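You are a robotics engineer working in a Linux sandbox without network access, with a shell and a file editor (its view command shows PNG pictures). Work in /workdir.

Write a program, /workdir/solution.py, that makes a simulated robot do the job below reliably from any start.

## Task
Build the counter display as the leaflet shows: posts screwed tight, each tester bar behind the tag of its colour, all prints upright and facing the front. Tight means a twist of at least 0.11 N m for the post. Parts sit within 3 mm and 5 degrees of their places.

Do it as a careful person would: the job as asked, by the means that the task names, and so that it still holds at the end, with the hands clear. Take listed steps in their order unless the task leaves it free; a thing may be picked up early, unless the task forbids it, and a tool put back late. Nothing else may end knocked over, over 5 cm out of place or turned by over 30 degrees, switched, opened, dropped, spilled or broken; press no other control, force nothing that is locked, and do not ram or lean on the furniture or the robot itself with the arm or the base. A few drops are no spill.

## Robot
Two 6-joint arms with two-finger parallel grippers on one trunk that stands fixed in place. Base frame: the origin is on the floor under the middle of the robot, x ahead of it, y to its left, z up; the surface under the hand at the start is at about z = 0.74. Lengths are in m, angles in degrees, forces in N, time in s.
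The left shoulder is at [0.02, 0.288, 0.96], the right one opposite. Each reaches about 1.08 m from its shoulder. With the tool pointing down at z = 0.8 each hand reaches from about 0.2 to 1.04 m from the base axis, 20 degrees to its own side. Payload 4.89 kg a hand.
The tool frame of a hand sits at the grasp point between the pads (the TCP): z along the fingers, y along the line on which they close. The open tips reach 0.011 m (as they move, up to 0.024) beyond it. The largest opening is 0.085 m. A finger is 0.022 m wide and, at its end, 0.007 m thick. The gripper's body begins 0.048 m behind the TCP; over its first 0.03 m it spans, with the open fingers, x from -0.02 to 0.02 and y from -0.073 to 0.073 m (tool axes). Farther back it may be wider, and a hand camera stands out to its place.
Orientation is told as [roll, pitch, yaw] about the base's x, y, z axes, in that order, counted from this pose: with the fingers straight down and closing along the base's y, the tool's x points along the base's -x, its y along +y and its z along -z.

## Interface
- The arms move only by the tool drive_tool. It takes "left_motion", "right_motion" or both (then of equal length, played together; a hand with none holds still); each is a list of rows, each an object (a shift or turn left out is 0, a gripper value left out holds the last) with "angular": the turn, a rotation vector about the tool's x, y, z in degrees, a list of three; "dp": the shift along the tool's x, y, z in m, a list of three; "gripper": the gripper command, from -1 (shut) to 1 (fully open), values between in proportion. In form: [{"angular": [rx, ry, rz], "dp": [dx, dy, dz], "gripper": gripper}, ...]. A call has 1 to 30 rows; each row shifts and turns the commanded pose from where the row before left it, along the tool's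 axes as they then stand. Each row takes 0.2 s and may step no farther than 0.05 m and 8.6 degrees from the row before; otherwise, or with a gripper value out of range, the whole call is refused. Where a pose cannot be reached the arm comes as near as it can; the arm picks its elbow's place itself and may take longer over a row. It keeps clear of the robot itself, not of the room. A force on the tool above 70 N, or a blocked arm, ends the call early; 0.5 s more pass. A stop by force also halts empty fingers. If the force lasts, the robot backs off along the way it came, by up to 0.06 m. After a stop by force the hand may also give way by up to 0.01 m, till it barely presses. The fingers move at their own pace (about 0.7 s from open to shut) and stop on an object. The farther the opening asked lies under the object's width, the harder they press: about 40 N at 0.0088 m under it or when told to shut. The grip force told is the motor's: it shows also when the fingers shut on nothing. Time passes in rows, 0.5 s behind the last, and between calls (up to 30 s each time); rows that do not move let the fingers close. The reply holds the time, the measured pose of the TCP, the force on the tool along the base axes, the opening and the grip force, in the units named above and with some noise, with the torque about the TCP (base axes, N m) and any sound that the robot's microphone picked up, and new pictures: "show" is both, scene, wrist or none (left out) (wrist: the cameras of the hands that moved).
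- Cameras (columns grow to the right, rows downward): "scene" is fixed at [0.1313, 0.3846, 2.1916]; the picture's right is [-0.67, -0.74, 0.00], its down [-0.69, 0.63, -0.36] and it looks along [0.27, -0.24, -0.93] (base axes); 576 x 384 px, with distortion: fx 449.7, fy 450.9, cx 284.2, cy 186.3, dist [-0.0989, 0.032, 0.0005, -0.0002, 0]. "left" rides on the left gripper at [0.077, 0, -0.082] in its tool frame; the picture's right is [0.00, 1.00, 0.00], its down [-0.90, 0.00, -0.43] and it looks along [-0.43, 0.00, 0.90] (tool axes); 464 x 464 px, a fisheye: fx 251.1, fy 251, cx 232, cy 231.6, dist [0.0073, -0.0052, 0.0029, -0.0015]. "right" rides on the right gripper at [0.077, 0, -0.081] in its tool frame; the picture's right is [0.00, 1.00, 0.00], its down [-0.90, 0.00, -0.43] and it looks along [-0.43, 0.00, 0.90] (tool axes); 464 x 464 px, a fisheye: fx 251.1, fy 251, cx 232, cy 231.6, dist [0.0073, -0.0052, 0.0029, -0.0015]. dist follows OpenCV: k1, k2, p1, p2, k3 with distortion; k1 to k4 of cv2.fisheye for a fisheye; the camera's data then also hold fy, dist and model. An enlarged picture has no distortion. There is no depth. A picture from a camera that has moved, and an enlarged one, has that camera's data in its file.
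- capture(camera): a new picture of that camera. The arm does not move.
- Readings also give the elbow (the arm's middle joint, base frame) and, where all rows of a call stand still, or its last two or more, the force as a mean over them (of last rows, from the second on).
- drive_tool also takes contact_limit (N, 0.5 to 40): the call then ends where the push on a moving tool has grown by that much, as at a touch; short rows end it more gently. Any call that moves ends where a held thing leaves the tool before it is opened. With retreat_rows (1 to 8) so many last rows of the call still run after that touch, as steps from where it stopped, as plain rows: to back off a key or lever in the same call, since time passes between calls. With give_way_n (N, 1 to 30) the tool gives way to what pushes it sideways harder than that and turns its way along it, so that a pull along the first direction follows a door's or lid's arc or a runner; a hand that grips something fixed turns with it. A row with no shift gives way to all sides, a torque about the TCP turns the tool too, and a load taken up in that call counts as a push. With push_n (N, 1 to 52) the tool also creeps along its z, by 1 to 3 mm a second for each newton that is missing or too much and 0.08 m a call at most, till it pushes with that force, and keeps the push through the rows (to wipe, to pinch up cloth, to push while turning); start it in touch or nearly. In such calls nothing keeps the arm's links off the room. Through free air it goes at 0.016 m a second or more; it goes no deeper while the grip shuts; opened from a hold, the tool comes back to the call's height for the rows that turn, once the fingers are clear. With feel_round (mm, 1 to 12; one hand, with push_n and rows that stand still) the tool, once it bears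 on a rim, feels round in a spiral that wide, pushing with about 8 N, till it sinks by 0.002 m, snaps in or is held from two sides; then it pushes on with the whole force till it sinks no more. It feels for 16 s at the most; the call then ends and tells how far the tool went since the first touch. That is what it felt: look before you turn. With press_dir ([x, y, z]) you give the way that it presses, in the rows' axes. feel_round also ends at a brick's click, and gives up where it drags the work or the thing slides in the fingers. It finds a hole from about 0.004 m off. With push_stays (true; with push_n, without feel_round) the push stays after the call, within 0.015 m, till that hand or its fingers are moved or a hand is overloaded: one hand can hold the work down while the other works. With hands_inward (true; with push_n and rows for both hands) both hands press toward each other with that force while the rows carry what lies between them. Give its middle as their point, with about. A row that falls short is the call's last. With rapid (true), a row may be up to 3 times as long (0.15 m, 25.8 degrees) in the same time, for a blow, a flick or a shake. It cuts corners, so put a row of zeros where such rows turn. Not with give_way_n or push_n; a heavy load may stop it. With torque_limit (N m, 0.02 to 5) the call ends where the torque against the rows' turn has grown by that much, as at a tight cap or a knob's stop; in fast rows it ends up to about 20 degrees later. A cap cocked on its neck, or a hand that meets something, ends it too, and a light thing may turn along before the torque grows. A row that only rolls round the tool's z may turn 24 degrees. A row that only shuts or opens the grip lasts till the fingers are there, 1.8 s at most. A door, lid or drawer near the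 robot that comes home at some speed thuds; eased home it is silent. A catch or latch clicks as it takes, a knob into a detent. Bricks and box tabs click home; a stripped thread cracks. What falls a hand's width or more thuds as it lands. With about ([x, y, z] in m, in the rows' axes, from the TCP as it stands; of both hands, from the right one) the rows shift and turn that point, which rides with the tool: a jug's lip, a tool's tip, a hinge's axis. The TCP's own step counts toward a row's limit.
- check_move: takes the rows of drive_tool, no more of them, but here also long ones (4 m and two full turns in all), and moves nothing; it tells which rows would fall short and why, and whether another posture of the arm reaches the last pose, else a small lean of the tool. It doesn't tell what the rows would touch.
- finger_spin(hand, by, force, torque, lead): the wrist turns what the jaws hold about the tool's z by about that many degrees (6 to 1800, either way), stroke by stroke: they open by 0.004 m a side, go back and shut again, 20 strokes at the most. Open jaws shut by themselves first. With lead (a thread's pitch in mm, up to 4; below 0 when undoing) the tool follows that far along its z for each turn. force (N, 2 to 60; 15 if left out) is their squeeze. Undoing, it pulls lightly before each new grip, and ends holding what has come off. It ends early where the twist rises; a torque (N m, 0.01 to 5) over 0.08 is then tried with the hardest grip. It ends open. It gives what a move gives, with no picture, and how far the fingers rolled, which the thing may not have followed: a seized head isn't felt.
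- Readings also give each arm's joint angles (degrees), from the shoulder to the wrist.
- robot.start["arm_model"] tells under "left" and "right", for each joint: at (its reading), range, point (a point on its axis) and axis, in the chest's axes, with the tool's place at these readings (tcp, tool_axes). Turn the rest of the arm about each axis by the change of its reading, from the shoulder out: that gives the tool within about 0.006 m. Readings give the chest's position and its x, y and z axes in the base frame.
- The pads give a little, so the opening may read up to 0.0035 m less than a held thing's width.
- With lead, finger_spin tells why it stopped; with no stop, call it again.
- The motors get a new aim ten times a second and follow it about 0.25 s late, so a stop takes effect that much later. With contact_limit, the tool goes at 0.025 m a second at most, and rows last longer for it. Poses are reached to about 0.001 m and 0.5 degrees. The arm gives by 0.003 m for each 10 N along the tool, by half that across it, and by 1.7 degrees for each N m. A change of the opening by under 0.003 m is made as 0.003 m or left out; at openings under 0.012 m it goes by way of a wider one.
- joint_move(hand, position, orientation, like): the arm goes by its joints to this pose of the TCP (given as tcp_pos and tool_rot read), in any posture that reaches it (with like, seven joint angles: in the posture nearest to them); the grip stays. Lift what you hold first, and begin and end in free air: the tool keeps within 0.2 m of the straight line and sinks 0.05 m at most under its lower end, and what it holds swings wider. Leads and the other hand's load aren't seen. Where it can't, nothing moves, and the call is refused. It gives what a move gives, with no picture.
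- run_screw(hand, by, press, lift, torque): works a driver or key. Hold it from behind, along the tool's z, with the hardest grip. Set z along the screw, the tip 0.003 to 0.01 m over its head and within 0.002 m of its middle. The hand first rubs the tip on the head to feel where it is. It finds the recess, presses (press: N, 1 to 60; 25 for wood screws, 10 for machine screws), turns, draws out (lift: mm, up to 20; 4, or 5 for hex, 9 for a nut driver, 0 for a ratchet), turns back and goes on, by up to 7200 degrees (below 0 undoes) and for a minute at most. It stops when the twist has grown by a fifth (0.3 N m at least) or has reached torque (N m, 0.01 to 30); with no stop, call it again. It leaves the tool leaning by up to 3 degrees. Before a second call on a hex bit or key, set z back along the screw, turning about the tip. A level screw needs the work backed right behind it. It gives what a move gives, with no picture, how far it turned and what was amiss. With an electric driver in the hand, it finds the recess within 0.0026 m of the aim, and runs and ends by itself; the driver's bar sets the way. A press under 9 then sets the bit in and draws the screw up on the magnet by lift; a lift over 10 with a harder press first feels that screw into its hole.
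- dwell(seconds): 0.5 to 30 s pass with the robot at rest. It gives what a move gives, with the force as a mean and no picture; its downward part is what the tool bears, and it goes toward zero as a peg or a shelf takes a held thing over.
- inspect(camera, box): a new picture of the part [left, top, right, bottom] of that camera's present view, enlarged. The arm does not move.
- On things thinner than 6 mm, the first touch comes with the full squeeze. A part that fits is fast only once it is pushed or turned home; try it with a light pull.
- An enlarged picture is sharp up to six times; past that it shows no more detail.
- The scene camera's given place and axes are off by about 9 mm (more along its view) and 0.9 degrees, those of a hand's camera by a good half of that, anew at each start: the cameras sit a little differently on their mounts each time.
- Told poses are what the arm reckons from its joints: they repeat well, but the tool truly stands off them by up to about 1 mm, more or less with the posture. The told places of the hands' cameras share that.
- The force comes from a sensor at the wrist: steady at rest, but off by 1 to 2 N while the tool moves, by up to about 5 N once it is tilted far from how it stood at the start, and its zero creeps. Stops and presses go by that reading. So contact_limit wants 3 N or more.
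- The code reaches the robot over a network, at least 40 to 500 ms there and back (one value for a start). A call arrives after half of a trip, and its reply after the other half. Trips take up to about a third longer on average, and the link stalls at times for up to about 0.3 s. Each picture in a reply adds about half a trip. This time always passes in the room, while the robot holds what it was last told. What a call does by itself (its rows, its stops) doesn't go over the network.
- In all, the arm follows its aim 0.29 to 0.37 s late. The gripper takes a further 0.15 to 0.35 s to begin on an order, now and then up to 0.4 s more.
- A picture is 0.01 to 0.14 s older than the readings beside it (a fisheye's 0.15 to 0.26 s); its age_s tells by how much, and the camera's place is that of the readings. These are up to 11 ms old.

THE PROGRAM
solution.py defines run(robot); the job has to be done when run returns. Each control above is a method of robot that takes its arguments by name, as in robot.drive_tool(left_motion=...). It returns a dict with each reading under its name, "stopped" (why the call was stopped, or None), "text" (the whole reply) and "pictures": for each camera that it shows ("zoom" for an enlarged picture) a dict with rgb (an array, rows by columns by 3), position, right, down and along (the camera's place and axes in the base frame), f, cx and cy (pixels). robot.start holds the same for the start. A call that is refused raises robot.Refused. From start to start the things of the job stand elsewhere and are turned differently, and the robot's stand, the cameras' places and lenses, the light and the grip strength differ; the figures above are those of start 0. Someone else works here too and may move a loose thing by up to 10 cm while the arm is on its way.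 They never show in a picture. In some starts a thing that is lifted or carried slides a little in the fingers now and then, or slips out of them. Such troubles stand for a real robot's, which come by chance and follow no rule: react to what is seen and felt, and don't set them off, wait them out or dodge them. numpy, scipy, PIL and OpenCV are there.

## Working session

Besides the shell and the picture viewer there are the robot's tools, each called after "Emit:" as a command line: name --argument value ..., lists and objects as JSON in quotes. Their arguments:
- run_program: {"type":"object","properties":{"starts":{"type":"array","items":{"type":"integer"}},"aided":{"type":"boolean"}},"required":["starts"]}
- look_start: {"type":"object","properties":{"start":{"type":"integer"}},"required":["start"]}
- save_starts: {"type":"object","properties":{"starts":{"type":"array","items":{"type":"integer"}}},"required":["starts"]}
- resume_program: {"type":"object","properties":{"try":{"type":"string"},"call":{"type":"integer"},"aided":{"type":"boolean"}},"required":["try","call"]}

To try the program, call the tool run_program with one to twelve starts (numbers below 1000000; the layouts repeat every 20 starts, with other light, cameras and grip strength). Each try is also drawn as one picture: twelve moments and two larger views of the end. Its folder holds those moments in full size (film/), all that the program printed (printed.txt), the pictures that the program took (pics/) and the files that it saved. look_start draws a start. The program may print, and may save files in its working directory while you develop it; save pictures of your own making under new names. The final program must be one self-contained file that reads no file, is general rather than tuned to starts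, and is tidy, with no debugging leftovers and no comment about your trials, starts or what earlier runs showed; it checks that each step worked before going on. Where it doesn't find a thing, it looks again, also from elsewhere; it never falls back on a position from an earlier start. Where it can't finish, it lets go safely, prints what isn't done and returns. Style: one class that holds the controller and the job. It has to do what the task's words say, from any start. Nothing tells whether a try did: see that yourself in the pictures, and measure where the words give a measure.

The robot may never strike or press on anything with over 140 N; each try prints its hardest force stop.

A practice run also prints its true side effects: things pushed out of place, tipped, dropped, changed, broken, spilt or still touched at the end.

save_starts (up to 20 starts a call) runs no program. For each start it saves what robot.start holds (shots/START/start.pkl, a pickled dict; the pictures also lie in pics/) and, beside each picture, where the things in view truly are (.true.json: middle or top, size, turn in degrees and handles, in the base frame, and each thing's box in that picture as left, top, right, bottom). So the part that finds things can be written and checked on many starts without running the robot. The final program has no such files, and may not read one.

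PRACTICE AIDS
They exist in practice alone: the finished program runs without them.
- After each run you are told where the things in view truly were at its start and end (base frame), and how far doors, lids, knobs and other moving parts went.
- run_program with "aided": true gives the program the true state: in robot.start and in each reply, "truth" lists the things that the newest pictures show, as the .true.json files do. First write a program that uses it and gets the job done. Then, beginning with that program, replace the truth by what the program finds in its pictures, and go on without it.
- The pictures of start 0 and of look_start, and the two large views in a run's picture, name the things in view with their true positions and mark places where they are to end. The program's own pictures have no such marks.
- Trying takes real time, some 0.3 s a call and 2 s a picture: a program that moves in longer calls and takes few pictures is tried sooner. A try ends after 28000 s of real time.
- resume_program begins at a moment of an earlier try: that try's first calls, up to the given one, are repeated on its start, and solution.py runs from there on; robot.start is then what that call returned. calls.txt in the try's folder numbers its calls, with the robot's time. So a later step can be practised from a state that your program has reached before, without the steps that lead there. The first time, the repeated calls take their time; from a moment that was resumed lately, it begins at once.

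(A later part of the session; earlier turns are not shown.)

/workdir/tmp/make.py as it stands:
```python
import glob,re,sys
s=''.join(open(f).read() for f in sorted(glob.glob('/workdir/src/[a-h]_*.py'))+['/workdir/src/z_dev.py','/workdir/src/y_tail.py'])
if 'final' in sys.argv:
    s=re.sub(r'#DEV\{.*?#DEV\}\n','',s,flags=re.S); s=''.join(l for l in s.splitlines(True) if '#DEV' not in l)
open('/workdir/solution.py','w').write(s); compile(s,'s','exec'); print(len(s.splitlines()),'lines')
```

```bash
cd /workdir; cat src/g_job.py; cat src/z_dev.py src/y_tail.py; cat tmp/t74.py
```

```text
    # ------------------------------------------------------------------ putting parts in

    def line_up(self, hand, part, turn, wary):
        """Holds the part over its place, if wary before it first, and measures both; gives the tool's last pose."""
        earlier, located = [], False
        for attempt in range(not wary, 7):
            tool = self.hover(part) @ turn @ inverse(part.hold)
            if not attempt:
                self.travel(hand, frame((-0.055, 0, 0.045)) @ tool, tool)
            elif self.offset(hand, tool) > 0.015:
                self.travel(hand, tool)
            else:
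                self.drive(hand, tool, step=0.01)
            views = self.close_views(hand, carry(np.array([part.pose, self.place(part)]), part.shape.corners).reshape(-1, 3))
            self.keep("hover", views, part=part.name, hand=hand)  #DEV
            in_hand = self.follow_hold(part, views)
            if not (self.follow(part.carrier, earlier + views) or located):
                earlier, located = [], True
                self.locate(self.base)
                self.park(OTHER[hand])
            elif self.apart(part, part.pose, self.hover(part) @ turn) < 0.004 and (in_hand or attempt > 1):
                return self.place(part) @ turn @ inverse(part.hold)
            elif not attempt:
                earlier = views
        raise RuntimeError(f"the {part.name} can't be lined up with its place")

    def lower_in(self, hand, part, goal, pecks):
        """Lowers the part gently, trying the likeliest spots in turn; tells whether it went in."""
        depth, bite, *play = np.multiply(FITS[part.kind], MM)
        axes, grid = part.carrier.pose[:3, :2], np.stack(np.meshgrid(*[np.linspace(-6, 6, 61)] * 2), -1) * MM
        belief = (1 + ((grid / (0.4 * MM + 0.7 * np.array(play))) ** 2).sum(2)) ** -2.0
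        rim = depth + 0.016
        for _ in range(pecks):
            chance = cv2.GaussianBlur(belief, (0, 0), play[0] / (0.3 * MM), sigmaY=play[1] / (0.3 * MM))
            offset = grid.reshape(-1, 2)[chance.argmax()]
            aim = frame(axes @ offset) @ goal
            self.drive(hand, frame((rim + 0.0015) * Z) @ aim, step=0.005)
            self.drive(hand, frame(-0.014 * Z) @ aim, step=0.0015, contact_limit=4)
            miss = difference(goal, self.tool(hand))[0]
            self.log("  peck", (offset / MM).round(1), (miss / MM).round(1), self.state[hand + "_force"])  #DEV
            if 0.0025 < miss[2] < depth - bite:
                self.drive(hand, frame(-(miss[2] + 0.004) * Z) @ self.aim[hand], step=0.002, contact_limit=10)
                miss = difference(goal, self.tool(hand))[0]
                self.log("  push", (miss / MM).round(1), self.state[hand + "_force"])  #DEV
            if miss[2] < 0.5 * depth:
                return True
            if miss[2] > depth + 0.004:
                part.hold = inverse(self.tool(hand)) @ frame((depth - miss[2]) * Z) @ part.pose
                break
            rim = max(miss[2], depth - 0.001)
            belief *= 1 - 0.85 * np.exp(-(((grid - miss @ axes) / play) ** 4).sum(2))
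            if miss[2] < depth - 0.002:
                self.drive(hand, frame((rim - miss[2]) * Z) @ self.aim[hand], step=0.005)
        self.drive(hand, frame(0.015 * Z) @ self.aim[hand], step=0.005)
        return False

    def put_in(self, hand, part, turn):
        """Puts the held part into its seat and lets go."""
        self.park(OTHER[hand])
        self.sabotage(hand, part, turn)  #DEV
        for pecks in (5, 9, 16):
            goal = self.line_up(hand, part, turn, pecks > 5 or part.kind in ("cheek", "shelf"))
            if self.lower_in(hand, part, goal, pecks):
                self.let_go(hand, self.released(part.grasp))
                return
        raise RuntimeError(f"the {part.name} doesn't go into its seat")

    def mishaps(self, part):
        """Poses in which the part may be amiss: on the rim of its seat with both ends or one, or back to front."""
        depth, half = FITS[part.kind][0] * MM, part.shape.corners.max(0)
        along = np.eye(3)[half[:2].argmax()]
        ends = frame(np.outer([1, -1], along * half))
        tilts = frame(turn=np.outer([1, -1], np.cross(Z, along)) * depth / (2 * along @ half))
        cocked = list(ends @ tilts @ inverse(ends)) * (part.kind != "post")
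        backward = [frame(turn=np.pi * Z)] * (part.kind in ("shelf", "header"))
        return part.pose @ np.array([frame(depth * Z)] + cocked + backward)

    def verdict(self, part, view):
        """The best score of a placed part at its place in one picture, and the best pose and score off it."""
        before = part.carrier.pose
        self.follow(part.carrier, [view])
        sights, home, astray = self.sights([view], part), 0, (part.pose, 0)
        for start in (part.pose, *self.mishaps(part)):
            pose, score = self.settle(part, start, sights, 1, 1, 1, 1)
            shifts = carry(pose, part.shape.corners) - carry(part.pose, part.shape.corners)
            if np.abs([*shifts[:, 2], *shifts.mean(0) / 2, shifts.max() / 8]).max() < 0.4 * FITS[part.kind][0] * MM:
                home = max(home, score)
            elif score > astray[1]:
                astray = pose, score
        self.log("  seated %s %.2f %.2f" % (part.name, home, astray[1]), self.change(part, part.pose, astray[0]), self.error(part, part.pose))  #DEV
        self.put(part.carrier, before)
        return home, astray

    def seated(self, hand, part, raised):
        """Pictures from the side that show the part, let go of, at its place or so far above it; none if it isn't there."""
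        part.pose, part.placed, part.hand = part.carrier.pose @ frame(raised * Z) @ part.seat, True, hand
        facing, distance, views, verdicts = Y if part.kind == "cheek" else X, 0.19 + 0.3 * part.shape.size, [], []
        self.grip(hand, 0.085)
        for count, least, lead in ((1, SEEN, 0.03), (2, SEEN, 0), (3, MAYBE, -0.04)):
            views = self.viewpoints(hand, carry(part.pose, part.shape.corners), distance, count, facing, views)
            if not views:
                raise RuntimeError(f"the {part.name} can't be looked at")
            self.keep("seated", views[-1:], part=part.name)  #DEV
            verdicts.append(self.verdict(part, views[-1]))
            home, off = np.mean([(home, astray[1]) for home, astray in verdicts], axis=0)
            if home > max(least, off + lead):
                return views
        part.pose = max((astray for _, astray in verdicts), key=lambda fit: fit[1])[0]
        part.lost, part.askew = off < FOUND, True
        return []

    def plan_spin(self, post):
        """The hand and turn that take the post straight from above."""
        upright = [g for g in self.grasps["post"] if g.tool[2, 2] < -0.999][:1]
        options = {hand: self.options(hand, post, upright, True) for hand in SIDE}
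        hand = min(SIDE, key=lambda hand: options[hand][0][0] - 2 * SIDE[hand] * post.pose[1, 3])
        if options[hand][0][0] == np.inf:
            raise RuntimeError("no hand reaches the post from above")
        return hand, upright[0], options[hand][1][0]

    def screw_down(self, post):
        """Turns a post that stands on its stud until it is tight, and checks that it has come down."""
        hand = self.approach(post, self.plan_spin)[0]
        for _ in range(5):
            self.state = self.robot.finger_spin(hand=hand, by=1800, lead=1.25, torque=TWIST)
            self.log("  spin", self.state.get("fingers rolled"), self.state["stopped"], self.tool(hand)[:3, 3].round(4))  #DEV
            tight = "rose to the torque" in (self.state["stopped"] or "")
            if tight:
                break
        self.aim[hand] = self.tool(hand)
        self.let_go(hand, 0.045)
        if not (self.seated(hand, post, 0) and tight):
            post.placed = not post.lost
            raise RuntimeError("the post isn't down and tight")

    # ------------------------------------------------------------------ the job

    def install(self, part):
        """Takes one part on from wherever it is until it sits in its place."""
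        if self.base.lost:
            self.locate(self.base)
        if not part.placed:
            hand = self.holder(part) or self.pick(part)
            for _ in SIDE:
                costs, turns = self.options(hand, part, [part.grasp], False)
                if costs[0] < np.inf:
                    break
                self.hand_over(hand, part)
                hand = OTHER[hand]
            self.put_in(hand, part, turns[0])
            views = self.seated(hand, part, THREAD * (part.kind == "post"))
            if not (views and self.read_print(part, views)):
                part.placed = False
                raise RuntimeError(f"the {part.name} doesn't sit in its place")
        if part.kind == "post":
            self.screw_down(part)
        if part.carrier is self.base:
            self.built.members.append(part)
            self.built.shape = assemble([(self.base.shape, 0 * Z)]
                                        + [(t.shape, t.seat[:3, 3] / MM) for t in self.built.members[1:]])

    def review(self):
        """Looks once more at the parts that a falling one may have knocked out of their seats."""
        for part in self.things[1:]:
            if part.placed and part.kind not in ("cheek", "post"):
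                part.placed = bool(self.seated(part.hand, part, 0))
        self.shaken = False

    def choose(self, part):
        """Gives this place the one of its like parts that lies nearest to it."""
        alike = [p for p in self.things if p.name == part.name and not (p.placed or p.lost)]
        other = min(alike, key=lambda p: np.linalg.norm(self.middle(p) - self.place(part)[:3, 3]), default=part)
        part.pose, part.lost, other.pose, other.lost = other.pose, other.lost, part.pose, part.lost

    def persist(self, tries, step, *arguments):
        """Carries out a step, beginning it again after each mishap; raises if it can't be done."""
        for remaining in reversed(range(tries)):
            try:
                return step(*arguments)
            except (RuntimeError, self.robot.Refused) as trouble:
                self.log("  TROUBLE", trouble)  #DEV
                self.troubles = getattr(self, "troubles", 0) + 1 + 2 * ("nowhere" in str(trouble))  #DEV
                if self.troubles > 5 and self.DROP and step == self.install and arguments[0].kind in ("tag", "bar", "post"):  #DEV
                    self.log("  GIVEN UP", arguments[0].name); arguments[0].given_up = 1; self.troubles = 0; return self.leave()  #DEV
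                if self.troubles > 7: raise  #DEV
                if not remaining:
                    raise

    def leave(self):
        """Lets go of everything safely and takes both hands out of the way."""
        for hand in sorted(SIDE, key=lambda hand: self.held[hand] is not None):
            try:
                if self.held[hand]:
                    self.set_down(hand)
                self.park(hand)
            except (RuntimeError, self.robot.Refused) as trouble:
                print(f"The {hand} hand stays where it is: {trouble}.")

    def build(self):
        waiting = self.things[1:]
        self.keep("start", self.first_view.values())  #DEV
        try:
            self.persist(3, self.find_base)
            self.persist(3, self.survey)
            for _ in range(2 * len(waiting)):
                if not waiting:
                    return
                self.log("==", waiting[0].name)  #DEV
                self.choose(waiting[0])
                self.persist(10, self.install, waiting[0])
                if self.shaken:
                    self.persist(3, self.review)
                waiting = [part for part in self.things[1:] if not part.placed]
                waiting = [part for part in waiting if not getattr(part, "given_up", 0)]  #DEV
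            raise RuntimeError("parts keep leaving their seats")
        except (RuntimeError, self.robot.Refused) as trouble:
            print(f"Stopped: {trouble}. Not done:", ", ".join(part.name for part in waiting))
        finally:
            self.leave()
            self.finish()  #DEV
#DEV{
    def log(self, *args):
        np.set_printoptions(suppress=True)
        import re
        text = re.sub(r" +", " ", " ".join(map(str, args))).replace("[ ", "[").replace(" ]", "]")
        self.lines = getattr(self, "lines", []) + [text]
        with open("log.txt", "a") as f:
            print("%4.0f" % self.state["clock"], text, file=f)

    DROP = 0

    def sabotage(self, hand, part, turn):
        if getattr(part, "dropped", False) or np.random.default_rng().random() >= self.DROP:
            return
        part.dropped, self.troubles = True, 0
        goal = self.hover(part) @ turn @ inverse(part.hold)
        way = self.route(hand, self.tool(hand), goal, self.width(hand), self.surroundings(hand), self.load(part, part.hold))
        if way:
            way = np.concatenate([between(a, b, np.linspace(0, 1, 2 + int(np.linalg.norm(a[:3, 3] - b[:3, 3]) / 0.02))[1:]) for a, b in zip([self.tool(hand)] + way, way)])
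            self.drive(hand, *way[:np.random.default_rng().integers(2, len(way) + 1)])
            self.log("  DROP", part.name, self.brief(part, part.pose))
            self.held[hand], part.lost = None, True
            self.shaken |= np.linalg.norm((self.middle(part) - self.base.pose[:3, 3])[:2]) < 0.22 and (part.kind == "header" or part.name == "oat tag")
            self.grip(hand, self.width(hand) + 0.004)
            self.grip(hand, 0)
            raise RuntimeError("dropped on purpose")

    def finish(self):
        import time
        import resource
        print("cpu %.0f mem %.0f pecks %d" % (time.process_time(), resource.getrusage(0).ru_maxrss / 1e3, sum("peck" in l for l in self.lines)), *[l for l in self.lines if "TROUBLE" in l or "!stop" in l][:6])

    def truth(self, kind):
        names = dict(base="display base", cheek="stepped cheek", post="post", shelf="display shelf", tag="scent tag", bar="tester soap bar", header="header sign")
        return [t for t in self.robot.truth if t["name"] == names[kind]]

    def error(self, part, pose):
        T = self.truth(part.kind)
        if not T:
            return ""
        m = self.middle(part, pose)
        t = min(T, key=lambda t: np.linalg.norm(t["centre"] - m))
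        return "| err %s y%s t%s" % (((m - t["centre"]) / MM).round(1), t["yaw"], t["tilt"])

    def brief(self, part, pose):
        if pose is None:
            return ""
        return "%s %s" % ((self.middle(part, pose) / MM).round(1), Rotation.from_matrix(pose[:3, :3]).as_rotvec(degrees=True).round(1))

    def change(self, part, a, b):
        return "%s %s" % (((self.middle(part, b) - self.middle(part, a)) / MM).round(1), np.degrees(difference(a, b)[1]).round(1))

    def keep(self, name, views, **more):
        import pickle
        data = [dict(hand=v.hand, picture=v.raw, tool=v.tool, width=v.width) for v in views]
        with open("keep.pkl", "ab") as f:
            pickle.dump(dict(name=name, clock=self.state["clock"], views=data, mount=dict(self.mount), wood=dict(self.wood), table=self.table,
                             things=[dict(kind=t.kind, colour=t.colour, pose=t.pose, hold=t.hold, placed=t.placed, lost=t.lost) for t in self.things],
                             truth=self.robot.truth, **more), f)
#DEV}


def run(robot):
    DisplayBuilder(robot).build()
from dev import *
from mock import Mock,truth
import collections
_mg=S.make_grasps; cache={}
S.make_grasps=lambda shape,ways: cache.setdefault(id(ways),None) or cache.__setitem__(id(ways),_mg(shape,ways)) or cache[id(ways)]
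class B(S.DisplayBuilder):
    def keep(s,*a,**k): pass
    def error(s,*a): return ''
    def log(s,*a):
        t=' '.join(map(str,a))
        if s.verbose: print(t)
        if 'TROUBLE' in t or '!' in t or 'DRAG' in t or 'ASIDE' in t: s.out.append(t.strip()[:50])
    def close_views(s,h,p): return []
    def follow(s,*a): return True
    def follow_hold(s,*a): return True
    def watch(s,p): pass
    def locate(s,p): p.lost=False
    def read_print(s,*a): return True
    def lower_in(s,*a): return True
    def screw_down(s,*a): pass
    def seated(s,hand,part,r): part.pose,part.placed=part.carrier.pose@part.seat,True; return [1]
    def grip(s,h,w):
        super().grip(h,w or s.want); s.robot.st[h+'_finger_force']=0 if w else 40
    def drag(s,p): s.want=0.001; super().drag(p)
    def shut_on(s,h,part,g,pose): s.want=g.width; super().shut_on(h,part,g,pose)
    def hand_over(s,*a): s.out.append('HANDOVER'); super().hand_over(*a)
    def set_down(s,*a): s.out.append('SETDOWN'); super().set_down(*a)
def scene(seed,ks):
    rng=np.random.default_rng(seed); i=int(rng.integers(20)); k=int(rng.choice(ks))
    m=Mock(i); m.Refused=KeyError; b=B(m); b.verbose=0; b.out=[]
    T=true_parts(b,truth(i)); b.base.pose=S.frame(np.array([p for p in T if p.name=='oat bar'][0].truth['centre'])*[1,1,0]+[.15,.255,.74]); b.base.lost=False
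    o=b.base.pose; b.wall=o[1,3]+.62; ko=S.boxes_of(S.KEEP_OUT); b.room[1:]=[(o@ko[0],ko[1])]
    for p in b.things[1:]:
        q=[q for q in T if q.name==p.name]
        if not q: p.pose=o@S.frame([.2,-.25,0]); p.lost=False; continue
        q=q[0]; T=[x for x in T if x is not q]; p.pose,p.lost=q.pose,False
    b.racks=[(p.pose@x,h) for p in b.things if p.kind in S.RACKS for x,h in [S.boxes_of([S.RACKS[p.kind]])]]
    for p in b.things[1:k]: b.choose(p); p.pose,p.placed=p.carrier.pose@p.seat,True
    p=b.things[k]; b.choose(p)
    for h in S.SIDE: m.st.update(state(dict(hand=h,tool=S.frame(S.PARKING[h])@S.DOWN,width=.085))); b.state=m.st; b.skew[h]=np.eye(4); b.aim[h]=b.tool(h)
    a,c=b.middle(p),b.place(p)[:3,3]; obs=b.obstacles(p)
    while 1:
        mid=a+rng.choice([0,1,rng.random(),rng.random()])*(c-a)+rng.normal(size=3)*(.03+.2*p.shape.size)
        rests=b.rests(p,True)[1:]; pose=S.frame(turn=rng.random()*7*S.Z)@rests[rng.integers(len(rests))]@S.frame(-p.shape.middle)
        pose[:3,3]+=mid; pose[2,3]+=b.table+.002-S.carry(pose,p.shape.corners)[:,2].min()
        if np.abs(b.middle(p,pose)-o[:3,3])[:2].max()<.1 or (np.abs(b.middle(p,pose)-o[:3,3])[:2]<[.104,.155]).all(): pose[2,3]+=.017
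        if mid[0]>o[0,3]-.2 and S.box_gaps((pose@p.shape.boxes[0])[None],p.shape.boxes[1],*obs).min()>0: break
    p.pose,p.askew=pose,True
    return b,p,i
if __name__=='__main__':
  ks=eval(sys.argv[1]); C=collections.Counter()
  for seed in eval(sys.argv[2]):
    b,p,i=scene(seed,ks); b.verbose=len(sys.argv)>3; t=time.time(); at=((b.middle(p)-b.base.pose[:3,3])*1e3).round()
    try: b.persist(6,b.install,p); ok='ok'
    except RuntimeError as e: ok='FAIL'
    C[p.kind,ok,'H'*('HANDOVER' in b.out)]+=1
    if ok!='ok' or set(b.out)-{'HANDOVER'}: print(seed,'L%d'%i,p.name,ok,at,'%.0fs'%(time.time()-t),*list(dict.fromkeys(b.out))[:7],flush=True)
  print(C)
```

```bash
cd /workdir; cat src/c_vision.py src/e_find.py; ls runs | tail -20
```

```text
    # ------------------------------------------------------------------ seeing

    def view_of(self, hand, picture):
        """A picture with its camera, its colours and the distances to its edges by direction."""
        rgb = picture["rgb"].astype(np.float32)
        view = Record(hand=hand, tool=self.tool(hand), width=self.width(hand), rgb=cv2.GaussianBlur(rgb, (0, 0), 0.7),
                      told=from_axes(*(picture[key] for key in ("right", "down", "along", "position"))),
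                      focal=np.float32([picture["f"], picture.get("fy", picture["f"])]),
                      centre=np.float32([picture["cx"], picture["cy"]]), limit=np.float32(rgb.shape[1::-1]) - 1,
                      lens=np.float32([*picture["dist"][3::-1], 1]) if picture.get("model") == "fisheye" else None)
        view.raw = picture  #DEV
        first = self.first_view.setdefault(hand, view)
        view.tool = view.told @ inverse(first.told) @ first.tool
        view.camera = self.camera(view, self.mount[hand])
        skew = inverse(self.tool(hand)) @ view.tool
        self.skew[hand], self.aim[hand] = self.skew[hand] @ skew, self.aim[hand] @ skew
        across = (np.stack(np.meshgrid(*[np.arange(1.5, n, 4) for n in view.limit]), -1) - view.centre) / view.focal
        radius = np.linalg.norm(across, axis=2, keepdims=True)
        view.rays = unit(np.dstack([across, np.ones_like(radius) if view.lens is None else radius / np.tan(radius)]))

        tone = np.log(view.rgb + 25)
        slopes = np.stack([cv2.Sobel(tone, cv2.CV_32F, *order) / 8 for order in ((1, 0), (0, 1))])
        channel = (slopes ** 2).sum(0).argmax(2)
        dx, dy = np.take_along_axis(slopes, channel[None, ..., None], 3)[..., 0]
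        view.faint = max(0.012, 2.2 * np.median(np.hypot(dx, dy)))
        edges = cv2.Canny(*(np.int16(d / view.faint * 100) for d in (dx, dy)), 100, 160, L2gradient=True) > 0
        direction = np.arctan2(dy, dx)
        view.edge_distance = np.stack([
            cv2.distanceTransform(np.uint8(~edges | (np.abs(np.sin(direction - k * np.pi / 8)) > 0.35)), cv2.DIST_L2, 3)
            for k in range(8)])

        red, green, blue = np.log(cv2.GaussianBlur(rgb, (0, 0), 1.2) + 4).transpose(2, 0, 1)
        hues = np.dstack([red - green, blue - green, green])
        if hand not in self.wood:
            below = hues[1::4, 1::4][(view.rays @ view.camera[:3, :3].T)[..., 2] < -0.6]
            bright = below[below[:, 2] > np.median(below[:, 2])]
            warmth = bright[:, 0] - bright[:, 1]
            self.wood[hand] = np.median(bright[warmth > np.percentile(warmth, 65)], axis=0)
        view.hues, view.likeness = hues - self.wood[hand], {}
        return view

    def camera(self, view, mount):
        return view.tool @ mount @ inverse(view.tool) @ view.told

    def photograph(self, hand, points=None):
        """A picture from where the hand is, enlarged on these points if they are given."""
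        if points is not None:
            first = self.first_view[hand]
            pixels = project(first, points, self.tool(hand) @ inverse(first.tool) @ self.camera(first, self.mount[hand]))[0]
            low, high = np.clip([pixels.min(0) - 12, pixels.max(0) + 12], 0, first.limit)
            side = max((high - low).max(), 90)
            if side < 260:
                corner = np.clip((low + high - side) / 2, 0, first.limit - side)
                box = [int(v) for v in (*corner, *(corner + side))]
                return self.view_of(hand, self.robot.inspect(camera=hand, box=box)["pictures"]["zoom"])
        return self.view_of(hand, self.robot.capture(camera=hand)["pictures"][hand])

    def viewpoints(self, hand, points, distance, count, facing=None, views=()):
        """So many pictures of these points from different directions, the first from above or nearest to an axis."""
        self.park(OTHER[hand])
        target = (points.min(0) + points.max(0)) / 2
        leans = np.vstack([0 * Z] + [lean * DEG * ring(8) for lean in (15, 28, 40)])
        poses = (frame(turn=leans)[:, None] @ frame(turn=np.arange(12)[:, None] * 30 * DEG * Z) @ DOWN).reshape(-1, 4, 4)
        poses[:, :3, 3] = target - poses[:, :3, :3] @ (LENS + distance * unit(Z - 0.15 * X))
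        poses = poses[(self.clearance(hand, poses, self.width(hand), self.surroundings(hand)) > 0.025)
                      & (np.abs(self.arm(hand, poses)[1]) < 115 * DEG)]

        def turns(pose):
            return Rotation.from_matrix(poses[:, :3, :3] @ pose[:3, :3].T).magnitude()

        views = list(views)
        while len(views) < count and len(poses):
            cost = (2 * np.linalg.norm(poses[:, :3, 3] - self.tool(hand)[:3, 3], axis=1)
                    + 0.4 * turns(self.tool(hand)) + (3 if views else 8) * (1 + poses[:, 2, 2]))
            if facing is not None:
                sight = poses[:, :3, :3] @ unit(Z - 0.15 * X)
                cost -= (2 if views else 10) * np.where(facing[0], sight[:, 0], np.abs(sight @ facing))
            if views:
                cost += 9 * np.any([turns(view.tool) < 5 * DEG for view in views], axis=0)
                cost -= np.min([(0.2 + 0.3 * count) * np.minimum(turns(view.tool), 1.3)
                                + 4 * np.minimum(np.linalg.norm(poses[:, :3, 2] - view.tool[:3, 2], axis=1), 0.45)
                                for view in views], axis=0)
            self.travel(hand, *poses[cost.argsort()[:40:5]])
            views.append(self.photograph(hand, points))
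        return views

    # ------------------------------------------------------------------ finding things

    def rests(self, part, astray):
        """The part's poses at rest: upright in its stand or, astray, any way up on the table or a board."""
        poses = frame(turn=np.array([0 * Z] + LYING[part.kind] * astray) * DEG)
        level = self.table + (0 if part.kind == "base" else 0.004 if astray else 0.009)
        poses[:, 2, 3] = level - carry(poses, part.shape.corners)[..., 2].min(1)
        return poses

    def corners_of(self, area, height=0.02):
        return np.array(list(itertools.product(area[:2], area[2:], [self.table + height])))

    def look_over(self, area, count, height=0.02):
        """Pictures of a stretch (x and y range) at a height over the table, taken by the nearer free hand."""
        points = self.corners_of(area, height)
        nearer = "left" if points[:, 1].mean() > 0 else "right"
        hand = OTHER[nearer] if self.held[nearer] else nearer
        self.grip(hand, 0.085)
        views = self.viewpoints(hand, points, 0.2 + 0.4 * np.ptp(points, axis=0).max(), count)
        self.keep("over", views, area=area)  #DEV
        return views

    def seen_as(self, part):
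        """What is fitted to the pictures for a part: the base counts as one with the frame built on it."""
        self.built.pose = self.base.pose
        return self.built if part is self.base else part

    def pick_out(self, part, views, area):
        """Finds the part in pictures of an area: by its fellows, in any stand or astray. Tells whether it is there."""
        model, best, examined = self.seen_as(part), None, []
        for way, bonus in (("row", 0.3), ("stand", 0.06), ("astray", 0)) if views else ():
            if (way, part.kind) == ("stand", "header") or best and best.worth > SURE:
                continue
            (pose, score), closer = self.search(model, views, area, way), views
            if way != "row" or score: self.log("  search %s %s %.2f" % (part.name, way, score), self.brief(part, pose))  #DEV
            if score + bonus / 3 < MAYBE or any(np.linalg.norm(self.middle(model, pose) - spot) < 0.004 for spot in examined):
                continue
            examined.append(self.middle(model, pose))
            if way == "astray" or score < max(SURE - bonus, SEEN):
                where = square(self.middle(model, pose), 0.01 + model.shape.size / 3)
                closer = self.look_over(where, 2) or views
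                pose, score = self.search(model, closer, where, way)
                self.log("  closer %s %.2f" % (part.name, score), self.brief(part, pose))  #DEV
            if score > MAYBE and score + bonus > (best.worth if best else FOUND):
                best = Record(pose=pose, worth=score + bonus, views=closer, upright=pose[2, 2] > 0.9)
        if best:
            self.put(part, best.pose @ frame(turn=np.pi * Z * (part.kind in PRINTS and best.pose[0, 0] < 0)))
            part.lost, part.before, part.odds = False, None, np.array([0, -0.6, -1, -1]) * best.upright
            if not best.upright:
                self.read_print(part, best.views)
        return not part.lost

    def put(self, part, pose):
        """Notes a part's pose; what has been placed on it goes along."""
        for other in self.things:
            if other.placed and other.carrier is part:
                self.put(other, pose @ inverse(part.pose) @ other.pose)
        part.pose = pose

    def find_base(self):
        """Finds the base, and by it how both cameras sit and where the room ends."""
        base, area = self.base, np.array([0.3, 1.0, -0.4, 0.5])
        self.unseen = [boxes_of([(0, 2, -2, 2, 0, self.table + 0.22)], 1)]
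        views = list(self.first_view.values())
        for shift in (0, 0.1, -0.1, 0.2, None):
            pose, score = max((self.search(base, [view], area, "stand") for view in views),
                              key=lambda fit: fit[1], default=(None, 0))
            self.log("  base %.2f" % score, self.brief(base, pose))  #DEV
            if score > SURE:
                break
            if shift is None:
                raise RuntimeError("the base is nowhere to be seen")
            views = self.look_over(np.array([0.4, 0.9, shift - 0.2, shift + 0.3]), 1)
        base.pose, base.lost, origin = pose, False, frame(pose[:3, 3])
        self.wall = origin[1, 3] + KEEP_OUT[0][2] * MM
        keep_out, unseen = boxes_of(KEEP_OUT), boxes_of([(-400, 400, -600, 600, 0, 110), (-400, 400, -600, -300, 0, 220)])
        self.room[1:] = [(origin @ keep_out[0], keep_out[1])]
        self.unseen = [(origin @ unseen[0], unseen[1])]
        for hand in SIDE:
            for attempt in range(4):
                if self.calibrate(hand, 4 + attempt):
                    break
                self.locate(base)
            else:
                raise RuntimeError(f"the {hand} camera doesn't show the base clearly")

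    def sweep(self, parts, first):
        """Looks for these parts zone by zone: at first each only where it is likely, else everywhere."""
        for zone, kinds in ZONES:
            missing = [p for p in parts if p.lost and (p.kind in kinds or not first)]
            if missing:
                area = np.multiply(zone, MM) + np.repeat(self.base.pose[:2, 3], 2)
                views = self.look_over(area, 3 if first else 4)
                for part in sorted(missing, key=lambda p: -p.shape.size):
                    self.pick_out(part, views, area)

    def survey(self):
        """Finds all the parts."""
        for first in (True, False):
            self.sweep(self.things[1:], first)
        racked = [(p.pose, *boxes_of([RACKS[p.kind]])) for p in self.things if p.kind in RACKS and not p.lost]
        self.unseen, self.racks = [], [(pose @ box, half) for pose, box, half in racked if pose[2, 2] > 0.9]

    def locate(self, part):
        """Finds a part again that isn't where it was, first nearby and then all over the table."""
        part.lost, unseen = True, self.unseen
        shape, middle = self.seen_as(part).shape, self.middle(self.base if part.pose is None else part)
        top = self.table + np.ptp(shape.corners[:, 2]) + 0.01
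        self.unseen = unseen + [boxes_of([(*square(middle, 0.1 + shape.size / 2), 0, top)], 1)]
        try:
            if part.before and self.trace(part):
                return
            for reach in (0.12, 0.2):
                if self.pick_out(part, self.look_over(square(middle, reach + shape.size / 6), 3), square(middle, reach)):
                    return
            if self.DROP: raise RuntimeError("nowhere")  #DEV
            if part is not self.base:
                self.sweep([part], False)
        finally:
            self.unseen = unseen
        if part.lost:
            raise RuntimeError(f"the {part.name} is nowhere to be seen")

    def close_views(self, hand, points):
        """A wide picture and one enlarged on those of the points that lie nearest to the tool's axis."""
        tool = self.tool(hand)
        local = np.clip(carry(inverse(tool), points), (-0.06, -0.045, 0), (0.055, 0.045, 1))
        return [self.photograph(hand), self.photograph(hand, carry(tool, local))]

    def follow(self, part, views):
        """Updates the pose of a part at rest from close pictures; tells whether they show it."""
        model, loose = self.seen_as(part), (part.askew or part.kind in ("header", "shelf")) and not part.placed
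        pose, score = self.settle(model, part.pose, self.sights(views, model), 3, 1.5, 1.3, 1 if loose else 0.2)
        found = score > (MAYBE if loose and part.askew else SEEN)
        self.log("  follow %s %.2f" % (part.name, score), self.change(part, part.pose, pose), self.error(part, pose))  #DEV
        if found:
            self.put(part, pose)
        return found

    def follow_hold(self, part, views):
        """Updates how the part sits between the pads; tells whether the pictures show it there."""
        tool = views[-1].tool
        near = np.array([1.5 * MM, 0.8 * MM, 1.5 * MM, 0.4 * DEG, 1.5 * DEG, 0.4 * DEG])
        sinks = [sink * MM for sink in (3, 6, 9, 13, 17, 21, 25) if sink * MM < 0.2 * part.shape.size]
        pose, score = self.refine(part, tool @ part.hold, self.sights(views, part), tool @ frame(0.015 * Z),
                                  near, near * (2, 1, 2, 1, 4, 1), sinks)
        self.log("  hold %s %.2f" % (part.name, score), self.change(part, part.pose, pose), self.error(part, pose))  #DEV
        if score > MAYBE:
            part.pose, part.hold = pose, inverse(tool) @ pose
        return score > MAYBE
030_start127
030_start130
030_start132
030_start133
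030_start134
030_start135
031_start141
031_start143
031_start147
031_start150
031_start153
031_start156
032_start160
032_start162
032_start164
032_start165
032_start166
032_start168
032_start169
032_start171
```

```bash
cd /workdir; python tmp/make.py; cd tmp; cat dev.py mock.py; timeout 500 python t74.py "[3,4]" "[7,31,35]" v 2>&1 | cut -c1-200 | head -80
```

```text
1848 lines
import pickle,numpy as np,time,sys,os,cv2,glob
from types import SimpleNamespace as NS
from lib import R2rpy
np.set_printoptions(precision=2,suppress=True,linewidth=200)
import types
S=types.ModuleType('S')
exec(compile(''.join(open(f).read() for f in sorted(glob.glob('/workdir/src/[a-h]_*.py'))+['/workdir/src/z_dev.py']),'all','exec'),S.__dict__)
def records(run):
    out=[]
    with open(f'/workdir/runs/{run}/keep.pkl','rb') as f:
        while 1:
            try: out.append(pickle.load(f))
            except EOFError: return out
def state(v):
    h=v['hand']; return {h+'_tcp_pos':v['tool'][:3,3],h+'_tool_rot':R2rpy(v['tool'][:3,:3]),h+'_grip_width':v['width']}
def builder(R):
    st={'clock':0,'pictures':{v['hand']:v['picture'] for v in R[0]['views']}}
    for v in R[0]['views']: st.update(state(v))
    b=S.DisplayBuilder(NS(start=st)); b.keep=lambda *a,**k:0; return b
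def views(b,r):
    o=[]
    for v in r['views']:
        b.state={**b.state,**state(v)}; o.append(b.view_of(v['hand'],v['picture']))
    return o
def draw(b,view,items,sc=1,gain=True):
    im=view.raw['rgb'][...,::-1].copy()
    if gain: im=np.clip(im*(190/np.percentile(im,97)),0,255).astype(np.uint8)
    im=cv2.resize(im,None,fx=sc,fy=sc,interpolation=cv2.INTER_CUBIC)
    for part,pose in items:
        sight=b.sights([view],part)[0]; eye=view.camera[:3,3]
        P,_,_,sh,_=S.outline(part.shape,pose,eye); px,_,_,free=b.sample(sight,P)
        for u in ((px+.5)*sc-.5)[sh&free&b.unhidden(part.shape,pose,eye)]: cv2.circle(im,(int(u[0]*16),int(u[1]*16)),11,(0,0,255),-1,cv2.LINE_AA,4)
    return im[::-1,::-1].copy()
def tile(ims,cols,out='/workdir/tmp/a.png'):
    ims=list(ims)
    while len(ims)%cols: ims.append(ims[0]*0)
    cv2.imwrite(out,np.vstack([np.hstack(ims[i:i+cols]) for i in range(0,len(ims),cols)]))
def true_parts(b,T):
    """things with poses from the truth list"""
    names={'stepped cheek':'cheek','post':'post','display shelf':'shelf','scent tag':'tag','tester soap bar':'bar','header sign':'header'}
    T=sorted([t for t in T if t['name'] in names],key=lambda t:(t['name'],t['centre'][0])); out=[]; n={}
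    for t in T:
        k=names[t['name']]; i=n[k]=n.get(k,-1)+1
        p=b.thing(k,{'tag':['charcoal','rose','oat','mint'],'bar':['oat','mint','charcoal','rose']}.get(k,[None]*4)[i])
        tilt=t['tilt'] if k=='header' and t['tilt']>45 else 0
        p.pose=S.frame(t['centre'],[0,0,np.radians(t['yaw']+90)])@S.frame(turn=[0,-np.radians(tilt),0])@S.frame(-p.shape.middle); p.truth=t; out.append(p)
    return out
def restore(b,r):
    b.mount=r['mount']; b.table=r['table']
    for t,d in zip(b.things,r['things']): t.pose,t.hold,t.placed,t.lost=d['pose'],d['hold'],d['placed'],d.get('lost',False)
    return [t for t in b.things if t.name==r.get('part')]
_restore=restore
def restore(b,r):
    o=_restore(b,r); key=tuple(t.placed and t.carrier is b.base for t in b.things)
    if getattr(b,'key',None)!=key:
        b.key=key; b.built.members=[b.base]+[t for t,k in zip(b.things,key) if k]
        b.built.shape=S.assemble([(b.base.shape,0*S.Z)]+[(t.shape,t.seat[:3,3]/S.MM) for t in b.built.members[1:]])
    return o
def held(b,r):
    """the part that a hover or seated record is about"""
    P=restore(b,r); return [p for p in P if p.placed][-1] if r['name']=='seated' else [p for p in P if not p.placed][0]
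import pickle,numpy as np,time,copy,importlib,sys,os
from m7 import truth
from lib import rpy2R,R2rpy,Rot
class Mock:
    def __init__(s,i):
        s.start=pickle.load(open(f'/workdir/shots/{i}/start.pkl','rb')); s.start['truth']=truth(i); s.st=dict(s.start); s.st['stopped']=None; s.calls=0; s.rows=0
    def drive_tool(s,**k):
        s.st=dict(s.st); s.calls+=1
        for h in('left','right'):
            rows=k.get(h+'_motion')
            if not rows: continue
            assert len(rows)<=30; s.rows+=len(rows)
            p=np.array(s.st[h+'_tcp_pos']);R=rpy2R(s.st[h+'_tool_rot'])
            for r in rows:
                assert np.linalg.norm(r.get('dp',0))<=.05 and np.linalg.norm(r.get('angular',0))<=8.6
                p=p+R@r.get('dp',[0,0,0]); R=R@Rot.from_rotvec(r.get('angular',[0,0,0]),degrees=True).as_matrix()
                if 'gripper' in r: s.st[h+'_grip_width']=.0425*(r['gripper']+1)
            s.st[h+'_tcp_pos']=p.tolist(); s.st[h+'_tool_rot']=R2rpy(R).tolist()
        return s.st
    def capture(s,camera): return s.st
    def inspect(s,camera,box):
        assert min(box)>=0 and max(box)<=464; s.box=box
        if getattr(s,'verbose',0): print(' zoom',camera,box,np.round(s.st[camera+'_tcp_pos'],2),np.round(s.st[camera+'_tool_rot']))
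        return {'pictures':{'zoom':s.start['pictures'][camera]}}
  plan post right cost 9.2  width 0.022 along [1. 0. 0.] [-16.   0. 162.]
  shut right 0.022 40 [0.0, 0.0, 0.0]
  shut left 0.022 40 [0.0, 0.0, 0.0]
  !cramped right
  !cramped right
  TROUBLE no free way for the right hand
  !cramped right
  !cramped right
  TROUBLE no free way for the right hand
  !cramped right
  !cramped right
  TROUBLE no free way for the right hand
  !cramped right
  !cramped right
  TROUBLE no free way for the right hand
  !cramped right
  !cramped right
7 L18 post ok [ -58. -401.   13.] 6s HANDOVER !cramped right TROUBLE no free way for the right hand
  plan post right cost 9.3  width 0.022 along [1. 0. 0.] [-16.   0. 162.]
  shut right 0.022 40 [0.0, 0.0, 0.0]
  shut left 0.022 40 [0.0, 0.0, 0.0]
  !cramped right
  !cramped right
  TROUBLE no free way for the right hand
  !cramped right
  !cramped right
  TROUBLE no free way for the right hand
  !cramped right
  !cramped right
  TROUBLE no free way for the right hand
  !cramped right
  !cramped right
  TROUBLE no free way for the right hand
  !cramped right
  !cramped right
31 L10 post ok [209. -24.  13.] 4s HANDOVER !cramped right TROUBLE no free way for the right hand
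  plan post left cost 9.4  width 0.022 along [-0.97  0.    0.26] [ 16.   0. 158.]
  shut left 0.022 40 [0.0, 0.0, 0.0]
  !cramped right
  !cramped right
  TROUBLE no free way for the right hand
  !cramped right
  !cramped right
  TROUBLE no free way for the right hand
  !cramped right
  !cramped right
  TROUBLE no free way for the right hand
  !cramped right
  !cramped right
  TROUBLE no free way for the right hand
  !cramped right
  !cramped right
  TROUBLE no free way for the right hand
  !cramped right
  !cramped right
  TROUBLE no free way for the right hand
35 L2 post FAIL [99. 16. 30.] 3s HANDOVER !cramped right TROUBLE no free way for the right hand
Counter({('post', 'ok', 'H'): 2, ('post', 'FAIL', 'H'): 1})
```

```bash
cd /workdir; grep -n "" runs/032_start168/log.txt | tail -60 | cut -c1-220
```

```text
31: 298  follow base 0.62 [0.8 -1.2 0.3] [0. -0.1 0.3] | err [1.2 -0.1 1.3] y-90.0 t0
32: 298  seated cheek 0.60 0.33 [-0.7 -2.6 5.3] [1. -2.3 1.1] | err [0. -1.4 1.7] y-90.0 t0
33: 298 == cheek
34: 315  plan cheek left cost 0.0 width 0.01 along [0. 0. -1.] [22. 0. 88.]
35: 322  follow cheek 0.59 [-0.7 0.9 1.1] [0.1 -0.3 0.2] | err [-0.5 1.1 1.6] y-92.0 t0
36: 329  shut left 0.0101 19.4 [-0.8, -0.3, 1.1]
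37: 337  hold cheek 0.52 [-0.1 0.2 -0.9] [-0.2 -0.2 0.2] | err [-0.6 0.6 1.1] y-90.0 t1
38: 337  follow base 0.65 [-0.5 0.3 -0.7] [-0. -0.1 0.3] | err [-0.1 1.4 0.3] y-90.0 t0
39: 341  hold cheek 0.56 [-0.4 -0. 0.3] [-0. -0.1 -0.3] | err [-0.7 1.4 1.1] y-90.0 t1
40: 341  follow base 0.65 [-0.2 -0.1 0.4] [-0.2 0. -0.] | err [-0.3 1.3 0.7] y-90.0 t0
41: 351  peck [0. 0.] [-0.3 -0. 1.1] [-0.3, -0.3, 1.9]
42: 362  follow base 0.60 [0.4 0.3 -0.3] [0. -0. -0.1] | err [0.2 1.6 0.4] y-90.0 t0
43: 362  seated cheek 0.54 0.30 [0.2 0.6 10.4] [-0.6 -0.2 -0.7] | err [-0.2 1.5 0.5] y-90.0 t0
44: 362 == post
45: 386  plan post right cost 0.6 width 0.022 along [0.26 0. -0.97] [-4. 0. 178.]
46: 394  follow post 0.72 [-0. 0.2 -0.1] [-0. -0.2 0.1] | err [0.8 0.4 1.6] y90.0 t0
47: 402  shut right 0.0218 19.6 [0.3, -0.1, 0.3]
48: 411  !stop right stopped in row 27 (right hand): the held thing left the tool [-0.001 -0. -0.005] [0.002 0.011 -0.] [0.772, 0.1908, 0.9741] [-0.5, -15.3, 30.5]
49: 411  TROUBLE the post has left the fingers
50: 413  !cramped right
51: 433  unmoved 360 0.8
52: 464  trace post 0.50 2903 [822.1 246.2 750.8] [3.2 124.1 123.8] | err [0.1 0.2 -0.2] y-5.0 t90
53: 464  DRAG post left [17. -42. 0.] [0.5 -0. -0.87]
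54: 518  TROUBLE no hand could take the post where it lay
55: 544  unmoved 360 0.8
56: 576  trace post 0.44 8899 [839.2 216.1 752.1] [4.5 -126.8 -127.1] | err [0.2 0.1 1.1] y2.0 t90
57: 576  plan post right cost 15.3 width 0.022 along [-0.71 0. 0.71] [16. 0. 14.]
58: 609  follow post 0.38 [-0.3 -0.7 1.4] [-0.1 0.1 0.1] | err [-0. -0.6 2.4] y2.0 t90
59: 616  shut right 0.0218 19.6 [-0.1, 1.4, -0.6]
60: 618  hold post 0.36 [0.2 0.2 -0.5] [-0.3 -0.1 0.2] | err [0.1 -0.5 2.1] y2.0 t90
61: 627  hold post 0.42 [0. 0.2 0.4] [0.1 0.1 -0.2] | err [0. -0.5 2.1] y38.0 t90
62: 632  !cramped left
63: 636  !cramped left
64: 640  TROUBLE no free way for the left hand
65: 643  hold post 0.41 [0.1 0.1 -0.2] [-0.1 -0.1 -0.1] | err [0.1 -0.4 1.9] y38.0 t90
66: 648  hold post 0.41 [-0.4 -0.1 -0.] [0.5 -0.3 0.2] | err [-0.1 -0.4 1.5] y39.0 t90
67: 652  !cramped left
68: 656  !cramped left
69: 660  TROUBLE no free way for the left hand
70: 663  hold post 0.41 [0.5 -0.1 -0.3] [-0.2 -0.2 -0.3] | err [0.5 -0.5 1.2] y39.0 t90
71: 668  hold post 0.41 [-0.2 0.1 0.2] [-0. -0. -0.] | err [0.2 -0.4 1.6] y39.0 t90
72: 671  !cramped left
73: 675  !cramped left
74: 679  TROUBLE no free way for the left hand
75: 682  hold post 0.40 [-0.2 -0.2 0.] [-0.1 0.1 0.1] | err [0.1 -0.6 1.7] y39.0 t90
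76: 687  hold post 0.40 [0.1 -0.1 -0.1] [-0. -0. 0.] | err [-0.2 -0.9 2.4] y39.0 t90
77: 690  !cramped left
78: 695  !cramped left
79: 700  TROUBLE no free way for the left hand
80: 703  hold post 0.40 [-0.3 0.5 -0.3] [-0. -0.1 -0.] | err [-0.5 -0.4 2.1] y38.0 t90
81: 708  hold post 0.40 [-0.1 0. -0.1] [0.2 -0.3 -0.] | err [-0.5 -0.6 2.2] y38.0 t90
82: 711  !cramped left
83: 716  !cramped left
84: 720  TROUBLE no free way for the left hand
85: 723  hold post 0.41 [0.7 -0.5 0.4] [-0.2 -0.2 -0.1] | err [0.2 -1.1 1.6] y38.0 t90
86: 727  hold post 0.40 [-0.3 -0.1 0.1] [0.1 -0.1 0.1] | err [-0.7 -1.5 2.1] y38.0 t90
87: 731  !cramped left
88: 735  !cramped left
89: 739  TROUBLE no free way for the left hand
90: 749  !stop right stopped in row 25 (right hand): the arm was blocked (forearm [0.004 -0.002 -0.128] [0.003 0.003 0.001] [0.5937, -0.0875, 0.9154] [-89.3, -1.0, 135.9]
```

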